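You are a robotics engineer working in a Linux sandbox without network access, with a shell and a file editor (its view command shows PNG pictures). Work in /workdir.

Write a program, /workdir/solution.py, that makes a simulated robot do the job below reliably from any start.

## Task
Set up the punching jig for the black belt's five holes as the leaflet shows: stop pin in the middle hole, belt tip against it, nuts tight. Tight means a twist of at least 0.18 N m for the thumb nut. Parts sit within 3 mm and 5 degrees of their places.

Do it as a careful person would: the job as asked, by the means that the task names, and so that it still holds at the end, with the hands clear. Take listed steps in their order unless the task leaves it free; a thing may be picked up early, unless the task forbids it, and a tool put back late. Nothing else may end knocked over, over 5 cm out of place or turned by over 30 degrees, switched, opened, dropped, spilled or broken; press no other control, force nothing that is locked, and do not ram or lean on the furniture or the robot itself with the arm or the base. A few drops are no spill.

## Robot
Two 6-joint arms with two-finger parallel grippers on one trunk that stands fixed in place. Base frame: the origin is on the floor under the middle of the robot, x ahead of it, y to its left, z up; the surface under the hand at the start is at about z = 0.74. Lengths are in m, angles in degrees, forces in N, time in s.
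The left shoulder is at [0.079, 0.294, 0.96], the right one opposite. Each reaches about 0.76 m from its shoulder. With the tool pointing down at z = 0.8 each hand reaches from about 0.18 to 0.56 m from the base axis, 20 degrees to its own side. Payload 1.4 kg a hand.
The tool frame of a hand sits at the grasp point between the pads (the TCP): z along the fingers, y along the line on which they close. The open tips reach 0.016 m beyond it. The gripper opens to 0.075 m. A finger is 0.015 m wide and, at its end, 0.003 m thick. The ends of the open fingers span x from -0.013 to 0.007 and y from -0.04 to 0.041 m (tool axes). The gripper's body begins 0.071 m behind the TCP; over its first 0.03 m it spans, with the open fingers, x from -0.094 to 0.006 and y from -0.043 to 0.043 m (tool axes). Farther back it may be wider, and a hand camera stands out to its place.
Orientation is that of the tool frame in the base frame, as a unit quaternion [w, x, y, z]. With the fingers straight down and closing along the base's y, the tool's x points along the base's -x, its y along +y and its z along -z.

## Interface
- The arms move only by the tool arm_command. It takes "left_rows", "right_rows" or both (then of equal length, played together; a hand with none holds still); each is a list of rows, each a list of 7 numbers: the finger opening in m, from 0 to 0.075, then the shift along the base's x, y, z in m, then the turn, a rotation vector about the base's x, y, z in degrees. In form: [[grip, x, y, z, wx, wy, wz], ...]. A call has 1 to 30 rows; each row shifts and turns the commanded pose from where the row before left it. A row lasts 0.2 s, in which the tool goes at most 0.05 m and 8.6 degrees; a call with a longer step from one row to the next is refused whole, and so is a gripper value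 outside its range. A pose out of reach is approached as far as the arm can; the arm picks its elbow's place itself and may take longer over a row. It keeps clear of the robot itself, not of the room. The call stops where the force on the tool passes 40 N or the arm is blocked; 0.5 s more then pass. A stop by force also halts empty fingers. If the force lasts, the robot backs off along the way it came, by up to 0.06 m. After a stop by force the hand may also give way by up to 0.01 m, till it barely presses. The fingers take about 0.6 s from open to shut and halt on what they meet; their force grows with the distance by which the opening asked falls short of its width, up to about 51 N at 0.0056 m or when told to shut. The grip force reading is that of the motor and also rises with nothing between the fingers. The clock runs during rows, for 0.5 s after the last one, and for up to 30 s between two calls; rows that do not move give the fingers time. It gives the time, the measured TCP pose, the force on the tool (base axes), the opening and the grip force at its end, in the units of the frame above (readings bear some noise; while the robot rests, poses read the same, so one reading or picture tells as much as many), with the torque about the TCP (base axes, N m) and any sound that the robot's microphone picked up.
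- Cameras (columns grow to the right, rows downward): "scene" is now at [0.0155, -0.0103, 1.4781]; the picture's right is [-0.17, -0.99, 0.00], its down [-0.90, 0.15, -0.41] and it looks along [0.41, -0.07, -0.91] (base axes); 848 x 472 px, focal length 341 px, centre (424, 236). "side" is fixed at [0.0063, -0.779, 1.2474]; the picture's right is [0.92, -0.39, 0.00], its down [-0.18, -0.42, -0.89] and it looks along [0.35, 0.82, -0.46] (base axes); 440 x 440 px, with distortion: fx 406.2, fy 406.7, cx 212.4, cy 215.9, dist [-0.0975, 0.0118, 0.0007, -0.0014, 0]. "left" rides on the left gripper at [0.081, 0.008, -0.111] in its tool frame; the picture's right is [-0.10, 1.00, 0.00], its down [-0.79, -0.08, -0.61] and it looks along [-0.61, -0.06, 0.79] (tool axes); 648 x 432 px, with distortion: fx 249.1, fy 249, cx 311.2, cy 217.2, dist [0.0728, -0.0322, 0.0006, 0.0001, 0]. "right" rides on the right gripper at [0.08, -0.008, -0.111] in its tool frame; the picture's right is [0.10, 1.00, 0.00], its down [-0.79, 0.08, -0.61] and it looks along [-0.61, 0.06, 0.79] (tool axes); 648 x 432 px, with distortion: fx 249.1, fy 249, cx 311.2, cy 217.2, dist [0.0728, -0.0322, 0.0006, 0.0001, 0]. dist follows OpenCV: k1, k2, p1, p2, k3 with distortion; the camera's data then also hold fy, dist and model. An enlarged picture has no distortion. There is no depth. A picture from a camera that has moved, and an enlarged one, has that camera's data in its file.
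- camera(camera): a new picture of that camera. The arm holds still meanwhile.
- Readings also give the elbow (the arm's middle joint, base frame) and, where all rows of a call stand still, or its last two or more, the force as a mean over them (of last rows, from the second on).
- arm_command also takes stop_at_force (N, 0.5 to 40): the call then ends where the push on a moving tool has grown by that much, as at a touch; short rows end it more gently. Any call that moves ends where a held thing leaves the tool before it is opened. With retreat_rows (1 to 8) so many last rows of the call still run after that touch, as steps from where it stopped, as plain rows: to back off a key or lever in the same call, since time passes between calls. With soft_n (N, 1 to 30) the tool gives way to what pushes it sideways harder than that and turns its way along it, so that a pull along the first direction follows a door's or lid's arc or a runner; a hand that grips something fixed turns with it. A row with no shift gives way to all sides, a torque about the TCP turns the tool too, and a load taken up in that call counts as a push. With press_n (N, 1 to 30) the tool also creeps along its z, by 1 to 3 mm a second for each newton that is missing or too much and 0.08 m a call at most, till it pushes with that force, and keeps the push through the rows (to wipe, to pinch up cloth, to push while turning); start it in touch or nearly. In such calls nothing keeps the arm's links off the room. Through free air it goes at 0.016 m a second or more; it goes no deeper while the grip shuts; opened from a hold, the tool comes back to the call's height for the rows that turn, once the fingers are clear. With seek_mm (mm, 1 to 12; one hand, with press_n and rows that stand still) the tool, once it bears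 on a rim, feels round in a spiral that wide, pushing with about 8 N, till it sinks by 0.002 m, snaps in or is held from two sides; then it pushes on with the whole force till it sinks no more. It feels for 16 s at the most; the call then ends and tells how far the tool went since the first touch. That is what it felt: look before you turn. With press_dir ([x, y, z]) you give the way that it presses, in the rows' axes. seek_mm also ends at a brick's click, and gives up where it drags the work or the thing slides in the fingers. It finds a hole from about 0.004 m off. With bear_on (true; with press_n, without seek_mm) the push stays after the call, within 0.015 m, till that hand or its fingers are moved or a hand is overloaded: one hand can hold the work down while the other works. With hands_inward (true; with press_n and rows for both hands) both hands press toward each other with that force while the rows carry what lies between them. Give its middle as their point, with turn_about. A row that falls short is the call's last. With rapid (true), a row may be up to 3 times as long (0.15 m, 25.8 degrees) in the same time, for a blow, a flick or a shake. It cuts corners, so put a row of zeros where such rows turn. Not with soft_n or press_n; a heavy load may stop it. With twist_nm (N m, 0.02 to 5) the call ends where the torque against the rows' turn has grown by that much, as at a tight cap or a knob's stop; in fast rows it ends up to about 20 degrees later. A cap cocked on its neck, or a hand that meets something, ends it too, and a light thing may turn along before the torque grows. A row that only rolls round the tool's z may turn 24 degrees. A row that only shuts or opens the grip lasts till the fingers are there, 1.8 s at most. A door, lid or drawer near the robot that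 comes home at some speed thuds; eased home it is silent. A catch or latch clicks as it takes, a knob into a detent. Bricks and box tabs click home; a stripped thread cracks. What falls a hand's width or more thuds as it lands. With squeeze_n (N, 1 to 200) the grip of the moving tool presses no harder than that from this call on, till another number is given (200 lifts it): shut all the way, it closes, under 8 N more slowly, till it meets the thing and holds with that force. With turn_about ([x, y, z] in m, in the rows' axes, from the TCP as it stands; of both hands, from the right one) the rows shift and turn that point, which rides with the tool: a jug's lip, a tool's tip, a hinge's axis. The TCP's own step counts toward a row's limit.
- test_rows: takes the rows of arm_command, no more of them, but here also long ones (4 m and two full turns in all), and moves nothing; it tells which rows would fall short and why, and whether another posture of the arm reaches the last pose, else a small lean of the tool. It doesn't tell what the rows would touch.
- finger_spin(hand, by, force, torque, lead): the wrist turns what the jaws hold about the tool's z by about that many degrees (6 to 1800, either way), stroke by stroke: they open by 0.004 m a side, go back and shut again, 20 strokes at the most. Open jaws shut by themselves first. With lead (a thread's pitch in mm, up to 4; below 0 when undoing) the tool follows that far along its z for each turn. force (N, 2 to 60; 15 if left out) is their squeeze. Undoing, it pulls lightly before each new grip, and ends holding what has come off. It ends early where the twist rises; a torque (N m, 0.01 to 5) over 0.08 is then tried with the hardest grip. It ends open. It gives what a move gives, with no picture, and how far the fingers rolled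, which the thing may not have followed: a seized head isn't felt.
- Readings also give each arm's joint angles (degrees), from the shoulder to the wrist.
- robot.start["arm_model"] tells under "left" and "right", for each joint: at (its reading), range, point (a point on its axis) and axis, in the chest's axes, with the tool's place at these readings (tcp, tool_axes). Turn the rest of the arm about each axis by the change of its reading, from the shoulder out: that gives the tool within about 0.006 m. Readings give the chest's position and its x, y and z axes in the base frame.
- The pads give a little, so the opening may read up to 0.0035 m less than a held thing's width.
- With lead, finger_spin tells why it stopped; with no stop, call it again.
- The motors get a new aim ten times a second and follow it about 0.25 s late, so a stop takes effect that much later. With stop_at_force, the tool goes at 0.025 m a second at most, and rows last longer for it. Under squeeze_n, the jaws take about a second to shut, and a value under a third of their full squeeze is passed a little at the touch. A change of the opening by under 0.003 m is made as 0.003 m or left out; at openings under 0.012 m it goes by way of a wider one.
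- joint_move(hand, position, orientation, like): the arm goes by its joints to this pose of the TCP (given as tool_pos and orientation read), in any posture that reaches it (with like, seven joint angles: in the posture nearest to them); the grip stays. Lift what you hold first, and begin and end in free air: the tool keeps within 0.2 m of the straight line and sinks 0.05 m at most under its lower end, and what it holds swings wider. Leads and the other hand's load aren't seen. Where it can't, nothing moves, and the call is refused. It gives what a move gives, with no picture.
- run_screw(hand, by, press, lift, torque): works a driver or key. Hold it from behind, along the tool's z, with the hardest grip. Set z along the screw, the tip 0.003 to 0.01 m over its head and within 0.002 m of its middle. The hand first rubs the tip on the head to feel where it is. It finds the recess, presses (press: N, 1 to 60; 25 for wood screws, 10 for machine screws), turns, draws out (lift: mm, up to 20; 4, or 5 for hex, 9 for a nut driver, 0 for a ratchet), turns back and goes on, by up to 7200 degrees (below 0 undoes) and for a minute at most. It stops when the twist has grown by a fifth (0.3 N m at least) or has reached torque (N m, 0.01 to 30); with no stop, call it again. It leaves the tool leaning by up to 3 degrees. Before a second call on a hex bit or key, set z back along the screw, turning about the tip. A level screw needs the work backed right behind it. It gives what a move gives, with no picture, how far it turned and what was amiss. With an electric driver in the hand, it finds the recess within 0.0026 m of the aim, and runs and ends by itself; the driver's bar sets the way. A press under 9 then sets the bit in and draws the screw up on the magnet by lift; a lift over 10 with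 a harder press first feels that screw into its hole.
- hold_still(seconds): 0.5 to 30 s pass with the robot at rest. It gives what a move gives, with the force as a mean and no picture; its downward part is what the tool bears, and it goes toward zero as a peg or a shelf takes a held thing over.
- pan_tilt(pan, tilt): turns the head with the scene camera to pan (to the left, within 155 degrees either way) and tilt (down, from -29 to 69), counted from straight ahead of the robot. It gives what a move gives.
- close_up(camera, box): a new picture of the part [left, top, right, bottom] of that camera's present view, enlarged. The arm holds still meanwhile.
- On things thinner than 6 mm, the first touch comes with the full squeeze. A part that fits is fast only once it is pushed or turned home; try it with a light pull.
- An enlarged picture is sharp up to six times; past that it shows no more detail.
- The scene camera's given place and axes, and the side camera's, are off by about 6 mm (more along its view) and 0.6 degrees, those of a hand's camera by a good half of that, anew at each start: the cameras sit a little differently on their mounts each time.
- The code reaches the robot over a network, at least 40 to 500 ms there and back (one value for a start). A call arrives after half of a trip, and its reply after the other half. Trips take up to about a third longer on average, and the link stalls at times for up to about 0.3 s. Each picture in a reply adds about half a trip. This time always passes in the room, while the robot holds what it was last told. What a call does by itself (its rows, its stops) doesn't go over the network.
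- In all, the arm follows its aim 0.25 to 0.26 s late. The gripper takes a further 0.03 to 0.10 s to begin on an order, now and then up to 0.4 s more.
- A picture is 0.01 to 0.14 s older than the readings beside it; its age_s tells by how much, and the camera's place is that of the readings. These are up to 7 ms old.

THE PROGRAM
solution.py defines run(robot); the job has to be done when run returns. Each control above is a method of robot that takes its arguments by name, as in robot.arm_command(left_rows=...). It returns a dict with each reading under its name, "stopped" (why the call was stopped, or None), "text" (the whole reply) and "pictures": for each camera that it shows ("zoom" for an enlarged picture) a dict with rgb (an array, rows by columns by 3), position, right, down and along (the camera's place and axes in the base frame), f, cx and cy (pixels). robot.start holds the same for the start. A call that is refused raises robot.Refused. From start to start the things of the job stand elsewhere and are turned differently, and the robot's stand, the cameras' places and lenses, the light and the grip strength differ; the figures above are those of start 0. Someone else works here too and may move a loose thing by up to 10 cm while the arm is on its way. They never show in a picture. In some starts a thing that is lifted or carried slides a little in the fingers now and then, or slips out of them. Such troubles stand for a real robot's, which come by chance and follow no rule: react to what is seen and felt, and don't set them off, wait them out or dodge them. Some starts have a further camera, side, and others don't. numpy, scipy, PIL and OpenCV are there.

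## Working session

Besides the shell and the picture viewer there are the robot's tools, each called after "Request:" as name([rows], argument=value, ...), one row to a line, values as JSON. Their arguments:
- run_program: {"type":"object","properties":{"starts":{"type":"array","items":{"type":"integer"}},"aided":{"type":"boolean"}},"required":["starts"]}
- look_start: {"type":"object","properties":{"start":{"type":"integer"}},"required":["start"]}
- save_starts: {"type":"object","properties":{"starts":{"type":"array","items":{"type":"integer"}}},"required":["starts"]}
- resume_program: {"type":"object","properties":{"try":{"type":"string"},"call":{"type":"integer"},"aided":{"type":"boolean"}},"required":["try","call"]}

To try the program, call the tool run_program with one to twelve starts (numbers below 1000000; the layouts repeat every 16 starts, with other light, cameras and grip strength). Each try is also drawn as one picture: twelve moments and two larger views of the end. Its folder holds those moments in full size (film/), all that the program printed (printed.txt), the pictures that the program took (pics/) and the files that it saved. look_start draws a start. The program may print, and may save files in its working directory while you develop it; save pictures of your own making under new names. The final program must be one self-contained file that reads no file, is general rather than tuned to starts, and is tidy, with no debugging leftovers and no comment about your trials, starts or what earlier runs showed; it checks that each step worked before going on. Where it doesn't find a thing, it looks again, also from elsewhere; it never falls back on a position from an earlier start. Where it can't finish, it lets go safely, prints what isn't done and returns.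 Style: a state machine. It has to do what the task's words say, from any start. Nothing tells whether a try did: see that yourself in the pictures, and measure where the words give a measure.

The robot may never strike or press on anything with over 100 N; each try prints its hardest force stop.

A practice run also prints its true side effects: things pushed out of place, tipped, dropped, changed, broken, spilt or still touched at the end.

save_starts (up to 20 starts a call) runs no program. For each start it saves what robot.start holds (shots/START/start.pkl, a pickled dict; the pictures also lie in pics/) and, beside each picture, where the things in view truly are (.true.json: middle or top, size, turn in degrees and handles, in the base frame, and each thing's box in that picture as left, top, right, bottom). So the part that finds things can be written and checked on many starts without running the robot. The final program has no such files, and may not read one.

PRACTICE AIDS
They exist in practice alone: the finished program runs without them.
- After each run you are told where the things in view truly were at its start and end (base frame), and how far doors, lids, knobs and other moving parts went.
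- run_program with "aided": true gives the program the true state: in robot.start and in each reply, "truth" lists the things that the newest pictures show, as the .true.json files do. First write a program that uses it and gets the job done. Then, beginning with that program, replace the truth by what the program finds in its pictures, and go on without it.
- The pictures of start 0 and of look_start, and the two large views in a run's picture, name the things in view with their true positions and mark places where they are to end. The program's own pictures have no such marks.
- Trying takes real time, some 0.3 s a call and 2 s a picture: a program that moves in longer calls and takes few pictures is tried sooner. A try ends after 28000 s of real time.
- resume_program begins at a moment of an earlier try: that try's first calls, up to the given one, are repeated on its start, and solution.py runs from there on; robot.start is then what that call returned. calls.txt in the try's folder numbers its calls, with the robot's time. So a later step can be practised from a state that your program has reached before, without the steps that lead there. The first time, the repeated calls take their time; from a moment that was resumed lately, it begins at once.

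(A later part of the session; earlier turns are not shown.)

```bash
cd /workdir && cat src/h_job.py | head -420
```

```text
# ---------------------------------------------------------------- the job

MOST_TROUBLES, MOST_TRIES = 40, 12
BELT_GAP = 6 * MM
AIMS = np.array([0, -1.2, 1.2]) * MM  # shifts along the camera's view for the attempts with one grasp
HEAD_POSES = ((0, 57), (-15, 57), (15, 57), (0, 50), (0, 64))


def vantage(arm, point, relief, unlike=(), distance=0.12):
    """A pose from which the hand's camera sees the point, turned away from the poses in `unlike`."""
    options = []
    for yaw, tilt, lean in itertools.product(range(0, 360, 20), (-30, -15, 0, 15, 30), (-25, 0, 25)):
        T = pose(point) @ turn("z", yaw) @ DOWN @ turn("y", tilt) @ turn("x", lean) @ shift(-0.02, 0, -distance)
        eye = (T @ arm.nominal_seat)[:3, 3]
        if eye[0] > 0.24 and arm.margin(T) > 10 and arm.margin(raised(T, 0.03)) > 3 \
                and relief.room(arm.skin_at(T, OPEN_HAND), Relief.ROOMY) > 0.03:
            novelty = min([gap(T, other)[1] for other in unlike] + [85])
            effort = np.abs(joints_for(arm.side, T) - joints_for(arm.side, arm.tool)).max()
            options.append((novelty - 0.3 * (abs(tilt) + abs(lean)) - 0.05 * effort, T))
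    if not options:
        raise Trouble(f"the {arm.side} arm can't look there")
    return max(options, key=lambda option: option[0])[1]


def level_like(T, like, kind):
    """The seen pose T, but tilted as `like` is and, for a round thing, turned about its axis as that is."""
    if kind.round and abs(like[2, 2]) > 0.9:
        return pose(T[:3, 3], like[:3, :3])
    axis = 2 if kind.round else 0
    yaw = np.arctan2(T[1, axis], T[0, axis]) - np.arctan2(like[1, axis], like[0, axis])
    return pose(T[:3, 3], rotation(UP * yaw) @ like[:3, :3])


def depth_of(kind, T, tool):
    """How far the fingers reach down past the top of a thing at T."""
    return apply(T, kind.skin)[:, 2].max() - apply(tool, FINGER_SKIN)[:, 2].min()


def between_pads(held, grip, pivoted=True):
    """The thing's pose in the tool's frame once the pads have centred and squared it."""
    step = step_of(pose(-PINCH) @ held @ grip @ pose(PINCH)) * (1, 0, 1, 0, pivoted, 0)
    return pose(PINCH) @ nudge(step) @ pose(-PINCH) @ inv(grip)


class Job:
    """The state machine: each state does its step and returns the next state."""

    def __init__(self, robot):
        self.link = Link(robot)
        self.arms = [Arm(self.link, side) for side in ("left", "right")]
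        self.bench = Bench(self.link)
        self.arm = self.thing = self.transfer = self.relief = None
        self.held = None  # the carried thing's pose in the tool's frame
        self.ring = None  # the tool's poses in a stroke round a nut
        self.lost_at = None  # where the hand was at the last trouble
        self.misses = 0  # failed attempts to put the carried thing in its place
        self.strokes = 0
        self.troubles = 0

    def run(self, state=None):
        state = state or self.prepare
        while state:
            try:
                state = state()
            except Exception as trouble:
                print(f"{state.__name__}: {trouble}")
                self.troubles += 1
                state = self.recover if self.troubles < MOST_TROUBLES + 4 else self.report

    # -- getting to know the bench and the arms

    def prepare(self):
        for arm in self.arms:
            arm.move(swing(arm.side, arm.tool, arm.parking_pose()))
        pan, tilt = HEAD_POSES[self.troubles]
        self.link.call("pan_tilt", pan=pan, tilt=tilt)
        self.bench.find_jig()
        self.bench.find_furniture()
        self.bench.survey()
        return self.calibrate

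    def calibrate(self):
        relief = self.bench.relief()
        for arm in self.arms:
            self.take_arm(arm)
            used, seats, jigs = [], 0, 0
            while len(used) < 8 and (jigs < 4 or seats < 2):
                used.append(vantage(arm, self.bench.jig[:3, 3], relief, used))
                travel(arm, used[-1], OPEN_HAND, relief)
                seats += arm.learn_seat()
                jigs += self.sight_jig(arm, [arm.look(apply(self.bench.jig, JIG.skin))])
            if jigs < 4:
                raise Trouble(f"the {arm.side} hand's camera does not find the jig")
        return self.anchor

    def anchor(self):
        """The arms' readings tell better than the head's camera how far ahead of the trunk the bench is."""
        T = pose(self.bench.jig[:3, 3] + 0.08 * UP) @ DOWN
        ahead = np.mean([(arm.reading_at(T) - T)[0, 3] for arm in self.arms])
        self.bench.move_by(shift(ahead))
        for arm in self.arms:
            arm.error[STAND.start] += ahead / MM
        return self.survey

    def park(self, arm):
        if gap(arm.tool, arm.parking_pose())[0] > 0.03:
            travel(arm, arm.parking_pose(), hand_skin(arm.opening), self.bench.relief())

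    def take_arm(self, arm):
        self.arm = arm
        for other in self.arms:
            if other is not arm:
                self.park(other)

    def sight_jig(self, arm, views):
        if self.held is None:
            others = self.bench.loose_bodies()
        else:
            others = self.bench.loose_bodies(self.thing) + [(self.thing.kind.solids, arm.tool @ self.held)]
        return arm.learn_from(views, self.bench.assembly(), self.bench.jig, others + [arm.body])

    def sight_thing(self, T, mm, degrees, least=SEEN):
        """Fit the thing, lying near T, in a picture of the hand's camera; None if it isn't there."""
        arm, kind = self.arm, self.thing.kind
        points = apply(T, kind.skin)
        view = arm.look(np.vstack([points + 2.5 * mm[0] * MM, points - 2.5 * mm[0] * MM]))
        found = fit([view], kind.solids, T, world_spread(T, mm, degrees), self.bench.bodies(self.thing) + [arm.body])
        return found.pose if found.quality > least else None

    def sight_held(self, views, mm, degrees):
        arm, kind = self.arm, self.thing.kind
        A = carry_step(inv(self.held) @ pose(PINCH))
        doubt = A @ spread(np.array([mm, 0.3, mm]), np.array([0.3, degrees, 0.3])) @ A.T
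        found = fit(views, kind.solids, arm.tool @ self.held, doubt, self.bench.bodies(self.thing) + [arm.body])
        if found.quality > SEEN:
            self.held = inv(arm.tool) @ found.pose

    def survey(self):
        self.take_arm(None)
        self.bench.survey()
        return self.plan

    def scout(self):
        """Look with the hands' cameras where the thing was lost, along the trunk and round the jig."""
        thing, bench = self.thing, self.bench
        spots = [] if thing.last_pose is None else [thing.last_pose[:2, 3], self.lost_at]
        spots += [(0.19, y) for y in (-0.22, -0.42, -0.02, 0.2, 0.42)]
        spots += [bench.jig[:2, 3] + (x, y) for x in (0.08, -0.08) for y in (-0.32, -0.1, 0.12, 0.32)]
        for x, y in spots:
            arm = self.arms[int(y < 0)]
            self.take_arm(arm)
            try:
                T = vantage(arm, (x, y, TABLE), self.relief, distance=0.17)
            except Trouble:
                continue
            travel(arm, T, OPEN_HAND, self.relief)
            view = arm.look([(x + a, y + b, TABLE) for a in (-0.2, 0.2) for b in (-0.25, 0.25)])
            seen = bench.find(thing.kind, [view], arm.look, [arm.body])
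            if seen is not None:
                thing.pose = at_rest(thing.kind, seen)
                return self.plan
        bench.mistakes.clear()
        raise Trouble(f"the {thing.kind.name} is not to be seen")

    # -- fetching a thing

    def plan(self):
        self.thing = next((thing for thing in self.bench.things if not thing.done), None)
        if self.thing is None or self.given_up():
            return self.report
        self.transfer, self.relief = None, self.bench.relief(self.thing)
        if self.thing.pose is None:
            return self.scout
        if self.thing.placed:
            return self.reach_nut
        self.transfer = plan_transfer(self.arms, self.thing, self.bench.goal(self.thing), self.relief)
        if self.transfer is None:
            for arm in self.arms:
                arm.failures.clear()
            self.bench.mistakes.append((self.thing.kind, self.thing.pose))
            raise Trouble(f"no way was found to take the {self.thing.kind.name} to its place")
        arm = self.transfer.arm
        for T in (self.transfer.source, self.transfer.target):
            if not arm.allows(T @ self.transfer.grip):
                arm.failures += [shift(-0.01) @ T @ self.transfer.grip] * 2  # a little further ahead may still do
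                return self.plan
        self.take_arm(arm)
        return self.approach

    def approach(self):
        arm, thing, transfer = self.arm, self.thing, self.transfer
        source = transfer.source
        low = depth_of(thing.kind, source, source @ transfer.grip) + 6 * MM
        arm.grip = FULL_OPENING
        travel(arm, hovering(source @ transfer.grip, low + 0.035), OPEN_HAND, self.bench.relief())
        for mm, degrees, least in (((6, 6, 1.5), (0.6, 0.6, 5), SEEN), ((1.5, 1.5, 1), (0.5, 0.5, 1.5), CONFIRMED)):
            seen = self.sight_thing(source, mm, degrees, least)
            if seen is None:
                self.bench.mistakes.append((thing.kind, source))
                raise Trouble(f"the {thing.kind.name} is not where it was")
            source = level_like(seen, transfer.source, thing.kind)
            if arm.grip != transfer.opening:
                arm.set_grip(transfer.opening)
            arm.settle(raised(source @ transfer.grip, low))
        thing.pose = source
        return self.grasp

    def gripping(self):
        return self.arm.grip == 0 and -4.5 * MM < self.arm.opening - self.thing.kind.width < 2.5 * MM

    def shut(self):
        self.arm.set_grip(0, squeeze_n=self.thing.kind.squeeze)
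        if not self.gripping():
            raise Trouble(f"the {self.thing.kind.name} is not between the fingers")

    def grasp(self):
        arm, thing, kind = self.arm, self.thing, self.thing.kind
        T = thing.pose @ self.transfer.grip
        short = max(arm.lower(T), 0)
        if short > np.clip(0.6 * depth_of(kind, thing.pose, T), 3 * MM, 6 * MM):
            raise Trouble(f"the fingers can't get down to the {kind.name}")
        self.shut()
        self.held, self.misses = between_pads(inv(arm.tool) @ raised(thing.pose, short), self.transfer.grip), 0
        lifted = raised(arm.tool, HOVER)
        arm.move([lifted, off_trunk(apply(thing.pose, kind.skin)) @ lifted], 0.012)
        self.sight_held([arm.look(apply(arm.tool @ self.held, kind.skin))], 1.5, 1.5)
        return self.carry

    # -- putting it in place

    def tool_for(self, height):
        """The tool's pose that holds the thing that high over its target."""
        target, held = raised(self.transfer.target, height), self.held
        if self.thing.kind is BELT and self.transfer.final:  # it goes down short of the pin, and the bed levels it
            target, held = target @ shift(BELT_GAP), between_pads(held, self.transfer.grip, pivoted=False)
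        T = target @ inv(held)
        return pose(AIMS[self.misses % len(AIMS)] * unit(np.cross(UP, T[:3, 1]))) @ T

    def carry(self):
        arm, kind = self.arm, self.thing.kind
        skin = np.vstack([hand_skin(kind.width), apply(self.held, kind.skin)])
        travel(arm, self.tool_for(kind.entry + 0.015), skin, self.relief)
        return self.align if self.transfer.final else self.insert

    def align(self):
        arm, kind = self.arm, self.thing.kind
        for k in range(4):
            near = apply(self.transfer.target, [(a * 0.07, b * 0.05, 0) for a in SIGNS for b in SIGNS])
            views = [arm.look(near), arm.look(apply(arm.tool @ self.held, kind.skin) - (0, 0, 0.004), 4)]
            self.sight_jig(arm, views)
            self.sight_held(views, *((0.7, 0.7) if k else (3, 4)))
            hover = self.tool_for(kind.entry + 4 * MM)
            if norm((hover - arm.tool)[:3, 3] * (1, 1, 0.3)) < MM and gap(hover, arm.tool)[1] < 0.8:
                break
            arm.settle(hover, length=0.008)
        return self.insert

    def insert(self):
        arm, kind, final = self.arm, self.thing.kind, self.transfer.final
        rest = THREAD_LENGTH * MM if kind is NUT and final else 0
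        seat = self.tool_for(rest)
        height = arm.lower(seat, (kind.entry - rest) * (final or kind.round), -4 * MM)
        if height > 2.5 * MM and kind is not BELT:
            arm.seek()
            height = arm.lower(seat, np.inf, -4 * MM)
        if height > 2.5 * MM and not self.given_up():
            raise Trouble(f"the {kind.name} does not go down into its place")
        return {BELT: self.slide, NUT: self.start_thread}.get(kind, self.release) if final else self.release

    def slide(self):
        """Let the belt come to lie flat, take it again and push its tip up to the stop pin."""
        self.arm.set_grip(BELT.width + LETTING_GO)
        self.shut()
        if not self.arm.feel(-self.bench.jig[:3, 0], BELT_GAP + 10 * MM, 4 * MM):
            raise Trouble("the belt's tip does not meet the stop pin")
        return self.release

    def round_stud(self, degrees):
        """The tool's pose, turned clockwise round the nut's stud."""
        axis = pose(self.bench.goal(self.thing)[:3, 3])
        return axis @ turn("z", -degrees) @ inv(axis) @ self.arm.tool

    def start_thread(self):
        """Give the nut its first turn under a light press, and try it with a light pull."""
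        self.arm.move([raised(self.round_stud(FIRST_TURN * k / 5), -MM) for k in range(1, 6)])
        if not (self.gripping() and self.arm.feel(UP, 4 * MM, 7 * MM)):
            raise Trouble("the thumb nut does not catch the thread")
        return self.release

    def withdraw(self):
        self.arm.set_grip(self.thing.kind.width + LETTING_GO)
        self.held = None
        self.arm.move([self.arm.within_reach(over(self.arm.tool, HOVER)) for over in (raised, hovering)], 0.012)
        self.arm.set_grip(FULL_OPENING)

    def release(self):
        thing = self.thing
        thing.pose = self.arm.tool @ self.held
        self.withdraw()
        if self.transfer.final:
            return self.check
        thing.pose, thing.tries = at_rest(thing.kind, self.transfer.target), thing.tries + 1
        return self.survey

    def sits_right(self, goal):
        arm, thing, kind = self.arm, self.thing, self.thing.kind
        self.sight_jig(arm, [arm.look(apply(self.bench.jig, JIG.skin))])
        seen = self.sight_thing(goal, (1.5, 1.5, 1.5), (1, 1, 1))
        if seen is None:
            return False
        ray = unit(apply(seen, kind.pinches[0]) - arm.camera[:3, 3])  # the camera is least sure of the distance
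        seen = pose(ray * np.clip((goal - seen)[2, 3] / ray[2], -3 * MM, 3 * MM)) @ seen
        thing.pose = level_like(seen, goal, kind)
        return gap(thing.pose, goal)[0] < 2.5 * MM and gap(thing.pose, goal)[1] < 3

    def check(self):
        """Look at the thing in its place, if need be also from another side."""
        arm, thing = self.arm, self.thing
        goal = raised(self.bench.goal(thing), THREAD_LENGTH * MM * (thing.kind is NUT))
        if not self.sits_right(goal):
            relief = self.bench.relief()
            travel(arm, vantage(arm, apply(goal, thing.kind.pinches[0]), relief, [arm.tool], 0.08), OPEN_HAND, relief)
            if not self.sits_right(goal):
                raise Trouble(f"the {thing.kind.name} does not sit right")
        thing.placed = True
        return self.plan if thing.kind is NUT else self.survey

    # -- screwing a nut down

    def nut_height(self):
        return max(self.thing.pose[2, 3] - self.bench.goal(self.thing)[2, 3], 0)

    def sight_nut(self):
        goal = self.bench.goal(self.thing)
        seen = self.sight_thing(self.thing.pose, (1, 1, 1.5), (1, 1, 1))
        if seen is not None:
            self.thing.pose = raised(goal, seen[2, 3] - goal[2, 3])

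    def reach_nut(self):
        arm, self.ring = plan_strokes(self.arms, self.bench.goal(self.thing), self.relief)
        self.take_arm(arm)
        self.strokes = 0
        arm.grip = NUT_OPENING
        travel(arm, raised(self.ring[0], 0.04), hand_skin(NUT_OPENING), self.bench.relief())
        self.sight_jig(arm, [arm.look(apply(self.bench.jig, JIG.skin))])
        arm.settle(raised(self.ring[0], 0.028))
        if arm.lower(raised(self.ring[0], self.nut_height())) > 3 * MM:
            raise Trouble("the fingers can't get down to the thumb nut")
        return self.stroke

    def ring_place(self):
        return int(np.argmin([gap(T, self.arm.tool)[1] for T in self.ring]))

    def stroke(self):
        """One clockwise stroke; it ends early where the nut comes to bear."""
        arm, nut = self.arm, self.thing
        self.strokes += 1
        self.shut()
        height, lead = self.nut_height(), THREAD_PITCH * MM * RING_STEP / 360
        path = [raised(T, max(height - k * lead, 0)) for k, T in enumerate(self.ring)]
        stopped = arm.drive(path, twist_nm=0.2)
        nut.pose = raised(nut.pose, path[self.ring_place()][2, 3] - path[0][2, 3])
        return self.tighten if stopped else self.regrip

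    def regrip(self):
        arm = self.arm
        if self.strokes * len(self.ring) * RING_STEP > 360 * 2 * THREAD_LENGTH / THREAD_PITCH:
            raise Trouble("the thumb nut does not come tight")
        arm.set_grip(NUT_OPENING)
        arm.move([raised(T, self.nut_height()) for T in self.ring[self.ring_place()::-1]])
        if self.strokes % 4 == 0:
            self.sight_nut()
        arm.settle(raised(self.ring[0], self.nut_height()), MM)
        return self.stroke

    def tighten(self):
        """Turn on by small steps, reading the twist."""
        arm, nut = self.arm, self.thing
        twists = [0.0]
        while len(twists) < 20 and self.ring_place() < len(self.ring) - 1 and min(twists[-2:]) < TIGHT:
            arm.step(self.round_stud(2))
            lever = (arm.tool - self.bench.goal(nut))[:3, 3]
            twists.append((arm.read("torque") + np.cross(lever, arm.read("ft_force")))[2] - IDLE_TWIST)
        nut.twist = max(map(min, twists, twists[1:]), default=0.0)
        if not nut.done or (nut.twist < TIGHT and len(twists) < 20):
            return self.regrip
        arm.step(self.round_stud(-2))
        self.withdraw()
        self.sight_jig(arm, [arm.look(apply(self.bench.jig, JIG.skin))])
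        self.sight_nut()
        if self.nut_height() > 2.5 * MM:
            nut.twist = 0.0
            raise Trouble("the thumb nut binds before it is down")
        return self.survey

    # -- troubles and the end

    def given_up(self):
        return self.troubles >= MOST_TROUBLES or (self.thing is not None and self.thing.tries >= MOST_TRIES)

    def recover(self):
        """Try again with the thing in the hand, put it back, or let go and look anew."""
        arm, thing = self.arm, self.thing
        if thing is None:
            return self.prepare if self.troubles < len(HEAD_POSES) else self.report
        thing.tries += 1
        if self.held is not None and self.gripping():
            self.misses += 1
            if self.transfer.final and (self.misses >= len(AIMS) or self.given_up()):
                self.misses = 0
                arm.failures.append(self.transfer.target @ self.transfer.grip)
                self.transfer = self.transfer._replace(target=thing.pose, final=False)
            return self.carry
        if self.transfer is not None:
            self.transfer.arm.failures.append(self.transfer.source @ self.transfer.grip)
            self.transfer = None
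        if arm is not None:
            self.lost_at = arm.tool[:2, 3]
```

```bash
cd /workdir && tail -15 src/h_job.py && cat src/f_bench.py src/g_plan.py
```

```text
        if arm is not None:
            self.lost_at = arm.tool[:2, 3]
            self.withdraw()
        if not thing.placed and thing.pose is not None:
            thing.pose, thing.last_pose = None, thing.pose
        return self.survey

    def report(self):
        for thing in self.bench.things:
            if not thing.done:
                print(f"not done: {'tightening' if thing.placed else 'placing'} the {thing.kind.name}")


def run(robot):
    Job(robot).run()


# ---------------------------------------------------------------- the bench

class Thing:
    """A part of the job. seat: its place in the jig's frame. pose: where it was last seen, if anywhere."""

    def __init__(self, kind, x, y, z):
        self.kind, self.seat = kind, shift(x * MM, y * MM, z * MM)
        self.pose = self.last_pose = None
        self.placed = False
        self.twist = 0.0
        self.tries = 0

    @property
    def done(self):
        return self.placed and (self.kind is not NUT or self.twist >= TIGHT_ENOUGH)

    @property
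    def body(self):
        return self.kind.solids, self.pose


def things_in_order():
    guide_top = BLOCK_TOP + 28
    belt_top = BED_TOP + 3.4
    return [Thing(PAD, 0, 0, PLATE_TOP + 5),
            Thing(PIN, STOP_X, 0, BED_TOP + 5),
            Thing(BELT, STOP_X + 8 + 126, 0, BED_TOP + 30),
            Thing(GUIDE, 0, 0, guide_top - 14),
            *(Thing(NUT, x, y, guide_top + 7) for x, y in STUDS),
            *(Thing(PUNCH, HOLE_PITCH * k, 0, belt_top + 36) for k in range(-2, 3)),
            Thing(BAR, 0, 0, belt_top + 72 + 2)]


class Relief:
    """The height of all that stands on the table, on a grid of 1 mm."""

    CORNER, SHAPE = np.array([-0.1, -0.9]), (1000, 1800)
    TIGHT, ROOMY = 1, 6

    def __init__(self, clutter, bodies):
        self.height = cv2.resize(clutter, self.SHAPE[::-1], interpolation=cv2.INTER_NEAREST)
        for solids, T in bodies:
            for solid in solids:
                if not solid.flat:
                    self.add(solid.moved(T))
        self.widened = {side: cv2.dilate(self.height, cv2.getStructuringElement(cv2.MORPH_ELLIPSE, (2 * side + 1,) * 2))
                        for side in (self.TIGHT, self.ROOMY)}

    def cells(self, points):
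        return np.clip(((points[:, :2] - self.CORNER) / MM + 0.5).astype(int), 0, np.array(self.SHAPE) - 1).T

    def add(self, solid):
        i, j = self.cells(solid.corners)
        area = np.s_[i.min():i.max() + 1, j.min():j.max() + 1]
        x, y = np.mgrid[area] * MM + self.CORNER[:, None, None]
        top, bottom = np.full(x.shape, 9.0), np.zeros(x.shape)
        for a, b, c, d in solid.planes:
            z = -(a * x + b * y + d) / (c if abs(c) > 1e-6 else 1e-6)
            top, bottom = (top, np.maximum(bottom, z)) if c < -1e-6 else (np.minimum(top, z), bottom)
        self.height[area] = np.maximum(self.height[area], np.where(top >= bottom, top, 0))

    def room(self, points, side):
        """How far the points could sink before one came within `side` mm of something."""
        return (points[:, 2] - self.widened[side][tuple(self.cells(points))]).min()


def clutter_in(view, known):
    """Heights, on a grid of 4 mm, of whatever the view shows beside the table and the known bodies."""
    tone = cv2.GaussianBlur(view.tone, (0, 0), 0.7) - table_tone(view)
    other = ((np.abs(tone[..., 1]) > 0.1) | (np.abs(tone[..., 2]) > 0.16)).astype(np.uint8)
    for solids, T in known:
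        other &= 1 - cv2.dilate(silhouette(view, solids, T, np.zeros(2), view.size), np.ones((7, 7), np.uint8))
    other = cv2.morphologyEx(other, cv2.MORPH_OPEN, np.ones((3, 3), np.uint8))
    other = cv2.morphologyEx(other, cv2.MORPH_CLOSE, np.ones((7, 7), np.uint8))
    x, y = (np.indices(np.array(Relief.SHAPE) // 4) + 0.5) * 4 * MM + Relief.CORNER[:, None, None]
    height = np.zeros(x.shape, np.float32)
    alive = np.flatnonzero((x > 0.21) & ((np.abs(y) < 0.55) | (x > 0.36)))
    for z in np.arange(0.005, 0.3, 0.01):
        uv = np.clip(view.project(np.c_[x.flat[alive], y.flat[alive], np.full(len(alive), TABLE + z)]), 0, view.size - 1)
        alive = alive[other[uv[:, 1].round().astype(int), uv[:, 0].round().astype(int)] > 0]
        height.flat[alive] = z
    height = np.where(height > 0.08, height, 0.02 * (height > 0))
    for board in boards_in((height > 0.08) & (x < 0.8)):
        height = np.where(board, np.minimum(0.02 + 4 * MM * EASEL_SLOPE * np.cumsum(board, axis=0), 0.3), height)
    return (TABLE + height).astype(np.float32)


def boards_in(tall):
    """Masks of the tall patches that are so wide as to be leaflets, which lean back on their easels."""
    count, labels, patches, _ = cv2.connectedComponentsWithStats(cv2.dilate(tall.astype(np.uint8), np.ones((1, 13))))
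    for k in range(1, count):
        if patches[k, cv2.CC_STAT_WIDTH] * 4 * MM > 0.35:
            hull = cv2.convexHull(cv2.findNonZero((tall & (labels == k)).astype(np.uint8)))
            yield cv2.fillConvexPoly(np.zeros(tall.shape, np.uint8), hull, 1)


def at_rest(kind, T):
    """The pose made level if it is nearly one in which the thing rests; a round thing gets a level y."""
    for rest in kind.rests:
        across = np.cross(T[:3, 2], UP)
        if kind.round and norm(across) > 0.2:
            T = pose(T[:3, 3], np.c_[np.cross(-unit(across), T[:3, 2]), -unit(across), T[:3, 2]])
        level = pose(T[:3, 3]) @ turn("z", heading(T @ inv(rest))) @ pose(rot=rest[:3, :3])
        if gap(level, T)[1] < 4:
            over = T[2, 3] - TABLE - rest[2, 3]
            return raised(level, -over) if over < 2.5 * MM else level
    return T


class Bench:
    """Where everything is, as the scene camera shows it."""

    def __init__(self, link):
        self.link = link
        self.things = things_in_order()
        self.jig = None
        self.furniture = {}
        self.whole, self.tiles, self.clutter = None, [], None
        self.earlier = []  # the tiles from when nothing was missing
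        self.mistakes = []  # (kind, pose) of what turned out to be something else

    def goal(self, thing):
        """Where the thing belongs; the punches and the bar go by where the guide has come to sit."""
        guide = next(other for other in self.things if other.kind is GUIDE)
        if thing.kind in (PUNCH, BAR) and guide.placed:
            return guide.pose @ inv(guide.seat) @ thing.seat
        return self.jig @ thing.seat

    def assembly(self, but=None):
        """The jig with what has been put on it, in the jig's frame."""
        return JIG.solids + [solid.moved(inv(self.jig) @ thing.pose) for thing in self.things
                             if thing.placed and thing is not but for solid in thing.kind.solids]

    def loose_bodies(self, but=None):
        return [(kind.solids, T) for kind, T in self.furniture.items()] + [(TRUNK, np.eye(4))] + [
            thing.body for thing in self.things if thing.pose is not None and not thing.placed and thing is not but]

    def bodies(self, but=None):
        return self.loose_bodies(but) + ([] if self.jig is None else [(self.assembly(but), self.jig)])

    def relief(self, but=None):
        return Relief(self.clutter, self.bodies(but))

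    def look(self, points, most=5.0):
        return View(self.link.close_up("scene", self.whole, points, most), self.whole.camera)

    def take_pictures(self):
        self.whole = View(self.link.call("camera", camera="scene")["pictures"]["scene"], self.whole and self.whole.camera)
        self.tiles = [self.look([(x, y + side, TABLE) for x in (0.13, 0.72) for side in (-0.2, 0.2)])
                      for y in (0.27, -0.3)]

    def trust(self, kind, T):
        """Less than 1 for an unlikely pose, or one like a pose that has led nowhere."""
        refuted = sum(other is kind and gap(T, wrong)[0] < 0.015 and T[:3, 2] @ wrong[:3, 2] > 0.7
                      for other, wrong in self.mistakes)
        return 0.8 ** (refuted + (T[2, 2] < (0.5 if kind is NUT else -0.5)))

    def best_fit(self, kind, guesses, look, mm=(3, 3, 1.5), degrees=(0.5, 0.5, 4), hand=()):
        """The pose of the guess that fits best in an enlarged picture, or None."""
        known = self.bodies() + list(hand)
        best, best_worth, view = None, FOUND, None
        guesses = [(self.trust(kind, T) * (1 + score) / 2, T) for score, T in guesses]
        for promise, T in sorted(guesses, key=lambda guess: -guess[0])[:12]:
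            if promise < (best_worth if best is None else (1 + best_worth) / 2):
                break
            corners = apply(T, kind.skin)
            if view is None or not view.inside(view.project(corners), 12).all():
                view = look(np.vstack([corners + 0.012, corners - 0.012]))
            found = fit([view], kind.solids, T, world_spread(T, mm, degrees), known)
            if promise * found.quality > best_worth:
                best, best_worth = found.pose, promise * found.quality
        return best

    def find(self, kind, views, look, hand=(), **doubts):
        """The pose of a thing of that kind that isn't known yet, by its colour, or None."""
        guesses = [guess for view in views for guess in search_colour(view, kind, self.bodies() + list(hand))]
        return self.best_fit(kind, guesses, look, hand=hand, **doubts)

    def find_anew(self, kind):
        """The pose of a thing of that kind where the pictures have changed, or None."""
        guesses = [guess for tile, earlier in zip(self.tiles, self.earlier)
                   for guess in search(tile, change(tile, earlier), kind, kind.solids, self.bodies())]
        return self.best_fit(kind, guesses, self.look, (3, 3, 3), (4, 4, 5))

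    def find_jig(self):
        """The jig lies flat on the table, which also tells how the camera is off."""
        self.whole, self.jig, self.furniture, self.earlier = None, None, {}, []
        self.take_pictures()
        seen = self.find(JIG, self.tiles, self.look, mm=(3, 3, 8))
        if seen is None:
            raise Trouble("the jig is not to be seen")
        self.jig = shift(*seen[:2, 3], TABLE) @ turn("z", heading(seen))
        for view in [self.whole] + self.tiles:
            view.camera = self.jig @ inv(seen) @ view.camera

    def find_furniture(self):
        for kind in (RACK, HOLDER):
            seen = self.find(kind, self.tiles, self.look)
            if seen is not None:
                self.furniture[kind] = at_rest(kind, seen)
        if RACK not in self.furniture:
            raise Trouble("the rack is not to be seen")
        holes = [self.furniture[RACK] @ shift(RACK_PITCH * k * MM, 0, 42 * MM) for k in range(-2, 3)]
        holes.sort(key=lambda T: gap(T, self.jig)[0])
        for thing, T in zip((thing for thing in self.things if thing.kind is PUNCH), holes):
            thing.pose = T

    def move_by(self, T):
        """Shift all that is known of the bench."""
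        self.jig, self.whole.camera = T @ self.jig, T @ self.whole.camera
        self.furniture = {kind: T @ place for kind, place in self.furniture.items()}
        for thing in self.things:
            thing.pose = None if thing.pose is None else T @ thing.pose

    def still_there(self, thing):
        """Whether the pictures show the thing where it was, or can't show that place."""
        tile = min(self.tiles, key=lambda tile: norm(tile.project(thing.pose[:3, 3]) - tile.centre))
        found = fit([tile], thing.kind.solids, thing.pose, world_spread(thing.pose, (2, 2, 1), (0.3, 0.3, 1)),
                    self.bodies(thing))
        return found.quality > SEEN or found.count < 25

    def survey(self):
        """Bring the places of the loose things up to date."""
        self.take_pictures()
        loose = [thing for thing in self.things if not thing.placed]
        for thing in loose:
            if thing.pose is not None and thing.kind is not PUNCH and not self.still_there(thing):
                thing.pose = None
        lost = False
        for thing in loose:
            if thing.pose is None:
                seen = None
                if thing.last_pose is not None:
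                    seen = self.best_fit(thing.kind, [(0.7, thing.last_pose), (0.7, self.goal(thing))], self.look)
                    seen = self.find_anew(thing.kind) if seen is None else seen
                seen = self.find(thing.kind, self.tiles, self.look) if seen is None else seen
                thing.pose = None if seen is None else at_rest(thing.kind, seen)
                lost |= seen is None and thing.last_pose is not None
        self.earlier = self.earlier if lost else self.tiles
        self.clutter = clutter_in(self.whole, self.bodies())


# ---------------------------------------------------------------- planning

# grip: the tool's pose in the thing's frame. source, target: the thing's pose, turned to suit that grip.
Transfer = namedtuple("Transfer", "arm grip source opening target final")
Hold = namedtuple("Hold", "arm grip cost")
Option = namedtuple("Option", "worth hold pose opening")
TILTS = (0, -10, 10, -20, 20, -30, 30, -35, 38, -43, 45, -52, 52, 60)
HOVER = 0.04  # from this height over its work the hand is wide open
LETTING_GO = 5 * MM
NUT_OPENING = 36 * MM
RING_STEP = 6


@functools.cache
def grips_for(kind, rough=False):
    """(cost, grip) of the ways to hold a thing. A tilt below zero lowers the fingers' heels.

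    Rough grips only serve to shift a thing on the table: they may lean, or take a round thing end over.
    """
    flips = (0,) if len(kind.turns) > 1 else (0, 180)
    tilts, leans = TILTS, (0,)
    if rough:
        tilts, leans = (TILTS + (90, -90, 135, -135), leans) if kind.round else (tilts, (0, -7, 7, -13, 13))
    grips, skin = [], hand_skin(kind.width + 14 * MM)
    for (rank, pinch), flip, tilt, lean in itertools.product(enumerate(kind.pinches), flips, tilts, leans):
        upright_grip = pose(pinch) @ turn("z", flip) @ DOWN @ turn("y", -tilt) @ pose(-PINCH)
        fouls = any(solid.touches(apply(upright_grip, skin), 2 * MM) for solid in kind.solids)
        misses = pinch[2] + kind.width / 2 * np.tan(abs(lean) * DEG) > kind.skin[:, 2].max() + MM
        if not fouls and not misses:
            cost = 0.12 * rank + 0.02 * min(abs(tilt), abs(abs(tilt) - 90)) + 0.08 * abs(lean)
            grips.append((cost, pose(pinch) @ turn("x", lean) @ pose(-pinch) @ upright_grip))
    return grips


def off_trunk(points, margin=0.014):
    """The shift ahead that takes the points clear of the trunk."""
    near = points[(np.abs(points[:, 1]) < TRUNK_SIDE + margin) & (points[:, 2] < TRUNK_TOP + margin)]
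    return shift(np.max(TRUNK_EDGE + margin - near[:, 0], initial=0))


def hovering(T, height):
    """The tool's pose that high over T, with room for the fingers to open."""
    T = raised(T, height)
    return off_trunk(apply(T, OPEN_HAND)) @ T


def from_above(T):
    return T[2, 2] < -0.4 and abs(T[2, 1]) < 0.25


def rate(arm, T, rise, relief, skins):
    """(worth, opening) of working with the tool at T and up to `rise` above it, or None if it can't be."""
    if not from_above(T):
        return None
    margin = arm.margin(T)
    if margin < 3 or (margin := min(margin, arm.margin(raised(T, rise)))) < 3:
        return None
    failures = sum(np.abs((T - other) * (1, 1, 1, 10)).max() < 0.13 for other in arm.failures)
    for rank, (opening, skin) in enumerate(skins if failures < 2 else ()):
        points = arm.skin_at(T, skin)
        tips = points[:, 2] < TABLE + 0.03  # these may reach under the trunk
        points[tips, 0] = np.maximum(points[tips, 0], TRUNK_EDGE + 8 * MM)
        if relief.room(points, Relief.TIGHT) > 1.2 * MM:
            if relief.room(arm.skin_at(hovering(T, HOVER), OPEN_HAND), Relief.ROOMY) < 3 * MM:
                return None
            roomy = relief.room(points, Relief.ROOMY) > 1.2 * MM
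            return 0.05 * min(margin, 15) + 0.5 * roomy - 0.3 * rank - 1.5 * failures, opening
    return None


def options_at(kind, T, rise, relief, extras, holds, then_turned=0):
    """For each hold, the best turn of the thing at T for it, or None. It may have to be turned on, clockwise."""
    skins = [(kind.width + extra, hand_skin(kind.width + extra)) for extra in extras]
    onward = range(then_turned * len(kind.turns) // 360 + 1)
    found = []
    for hold in holds:
        ratings = [rate(hold.arm, T @ turned @ hold.grip, rise, relief, skins) for turned in kind.turns]
        options = [Option(min(ratings[k - n][0] for n in onward), hold, T @ turned, ratings[k][1])
                   for k, turned in enumerate(kind.turns) if all(ratings[k - n] for n in onward)]
        found.append(max(options, key=lambda option: option.worth, default=None))
    return found


def best_pair(picks, places, final):
    """(worth, transfer) of the best hold that serves at both ends, or None."""
    pairs = [(a.worth + b.worth - a.hold.cost, Transfer(a.hold.arm, a.hold.grip, a.pose, a.opening, b.pose, final))
             for a, b in zip(picks, places) if a and b]
    return max(pairs, key=lambda pair: pair[0], default=None)


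def free_spots(kind, rest, relief):
    """Poses in which the thing can be laid down between the arms."""
    for x, y, yaw in itertools.product(np.arange(0.26, 0.52, 0.05), np.arange(-0.3, 0.31, 0.05),
                                       range(0, 360 if abs(rest[2, 2]) < 0.5 else 360 // len(kind.turns), 30)):
        T = shift(x, y, TABLE) @ turn("z", yaw) @ rest
        points = apply(T, kind.skin[::3])
        if all(relief.room(points + (a, b, 0), Relief.ROOMY) > -MM for a in (-0.01, 0.01) for b in (-0.01, 0.01)):
            yield T


def plan_transfer(arms, thing, goal, relief):
    """The best way to take the thing to its goal, or else to a spot from which it can be taken there."""
    kind = thing.kind

    def holds(rough):
        return [Hold(arm, grip, cost) for arm in arms for cost, grip in grips_for(kind, rough)]

    def picks(T, among):
        return options_at(kind, T, HOVER, relief, (14 * MM, 7 * MM), among)

    def places(T, among, entry=0.0, then_turned=0):
        return options_at(kind, T, entry + 0.015, relief, (LETTING_GO,), among, then_turned)

    def shortlist(options, rest):
        def works_at_rest(option):
            tools = (rest @ turned @ option.hold.grip for turned in kind.turns)
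            return any(from_above(T) and apply(T, hand_skin(kind.width))[:, 2].min() > 1.2 * MM for T in tools)

        ranked = sorted((option for option in options if option), key=lambda option: option.hold.cost - option.worth)
        return list(itertools.islice(filter(works_at_rest, ranked), 6))

    def relays(starts, ends, rest):
        for spot in free_spots(kind, rest, relief) if starts and ends else ():
            down = best_pair(starts, places(spot, [option.hold for option in starts]), False)
            up = down and best_pair(picks(spot, [option.hold for option in ends]), ends, True)
            if up:
                yield down[0] + up[0] - gap(spot, thing.pose)[0], down[1]

    at_goal = places(goal, holds(False), kind.entry, FIRST_TURN * (kind is NUT))
    best = best_pair(picks(thing.pose, holds(False)), at_goal, True)
    at_source = [] if best else picks(thing.pose, holds(True))
    for rest in kind.rests:
        best = best or max(relays(shortlist(at_source, rest), shortlist(at_goal, rest), rest),
                           key=lambda pair: pair[0], default=None)


def plan_strokes(arms, nut, relief):
    """The arm and its tool poses, clockwise round the nut, for the longest stroke that is handy."""
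    skins = [(NUT_OPENING, hand_skin(NUT_OPENING))]
    best, best_worth = None, -np.inf
    for arm, (cost, grip) in itertools.product(arms, grips_for(NUT)):
        ring = [pose(nut[:3, 3]) @ turn("z", -yaw) @ grip for yaw in range(0, 360, RING_STEP)]
        ratings = [rate(arm, T, 0.03, relief, skins) for T in ring]
        for usable, run in itertools.groupby(zip(ring * 2, ratings * 2), lambda pair: pair[1] is not None):
            run = list(run)
            for first in range(max(len(run) - 25, 1) if usable and len(run) > 5 else 0):
                poses, rated = zip(*run[first:first + 26])
                worth = np.mean([rating[0] for rating in rated]) + 0.08 * len(poses) - cost
                if worth > best_worth:
                    best, best_worth = (arm, list(poses)), worth
    if best is None:
        raise Trouble("no hand can turn the nut")
    return best


def route(arm, goal, skin, relief):
    """Legs (up, across, down) from the tool's pose to the goal, on which the skin keeps clear."""
    start = arm.tool

    def above(T, level):
        T = raised(T, max(level - T[2, 3], 0))
        return arm.within_reach(shift(max(0.24 - T[0, 3], 0) * (abs(T[1, 3]) < 0.5)) @ T, 4)

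    def drawn_in(T):
        out = T[:3, 3] - arm_base(arm.side)
        return arm.within_reach(shift(*out[:2] * min(0.33 / norm(out[:2]) - 1, 0)) @ T, 4)

    best, best_room = None, -np.inf
    for rise, inward in itertools.product(np.arange(0, 0.14, 0.015), (False, True)):
        level = max(start[2, 3], goal[2, 3]) + rise
        stops = [above(start, level), above(goal, level)]
        stops[1:1] = [drawn_in(T) for T in stops] if inward else []
        across = [arm.within_reach(T) for A, B in zip(stops, stops[1:]) for T in swing(arm.side, A, B)]
        dense = [blend(A, B, share) for A, B in zip([stops[0]] + across, across) for share in (0, 0.33, 0.67, 1)]
        room = min(relief.room(arm.skin_at(T, skin), Relief.ROOMY) for T in dense)
        if room > best_room:
            best, best_room = (stops[0], across), room
        if room > 0.014:
            break
    if best_room < 0.002:
        raise Trouble(f"the {arm.side} arm has no clear way")
    return best


def travel(arm, goal, skin, relief):
    top, across = route(arm, goal, skin, relief)
    if gap(arm.tool, top)[0] > 2 * MM:
        arm.glide(top, 0.02)
    arm.move(across)
    arm.settle(arm.within_reach(goal), 2 * MM, 0.02)
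```

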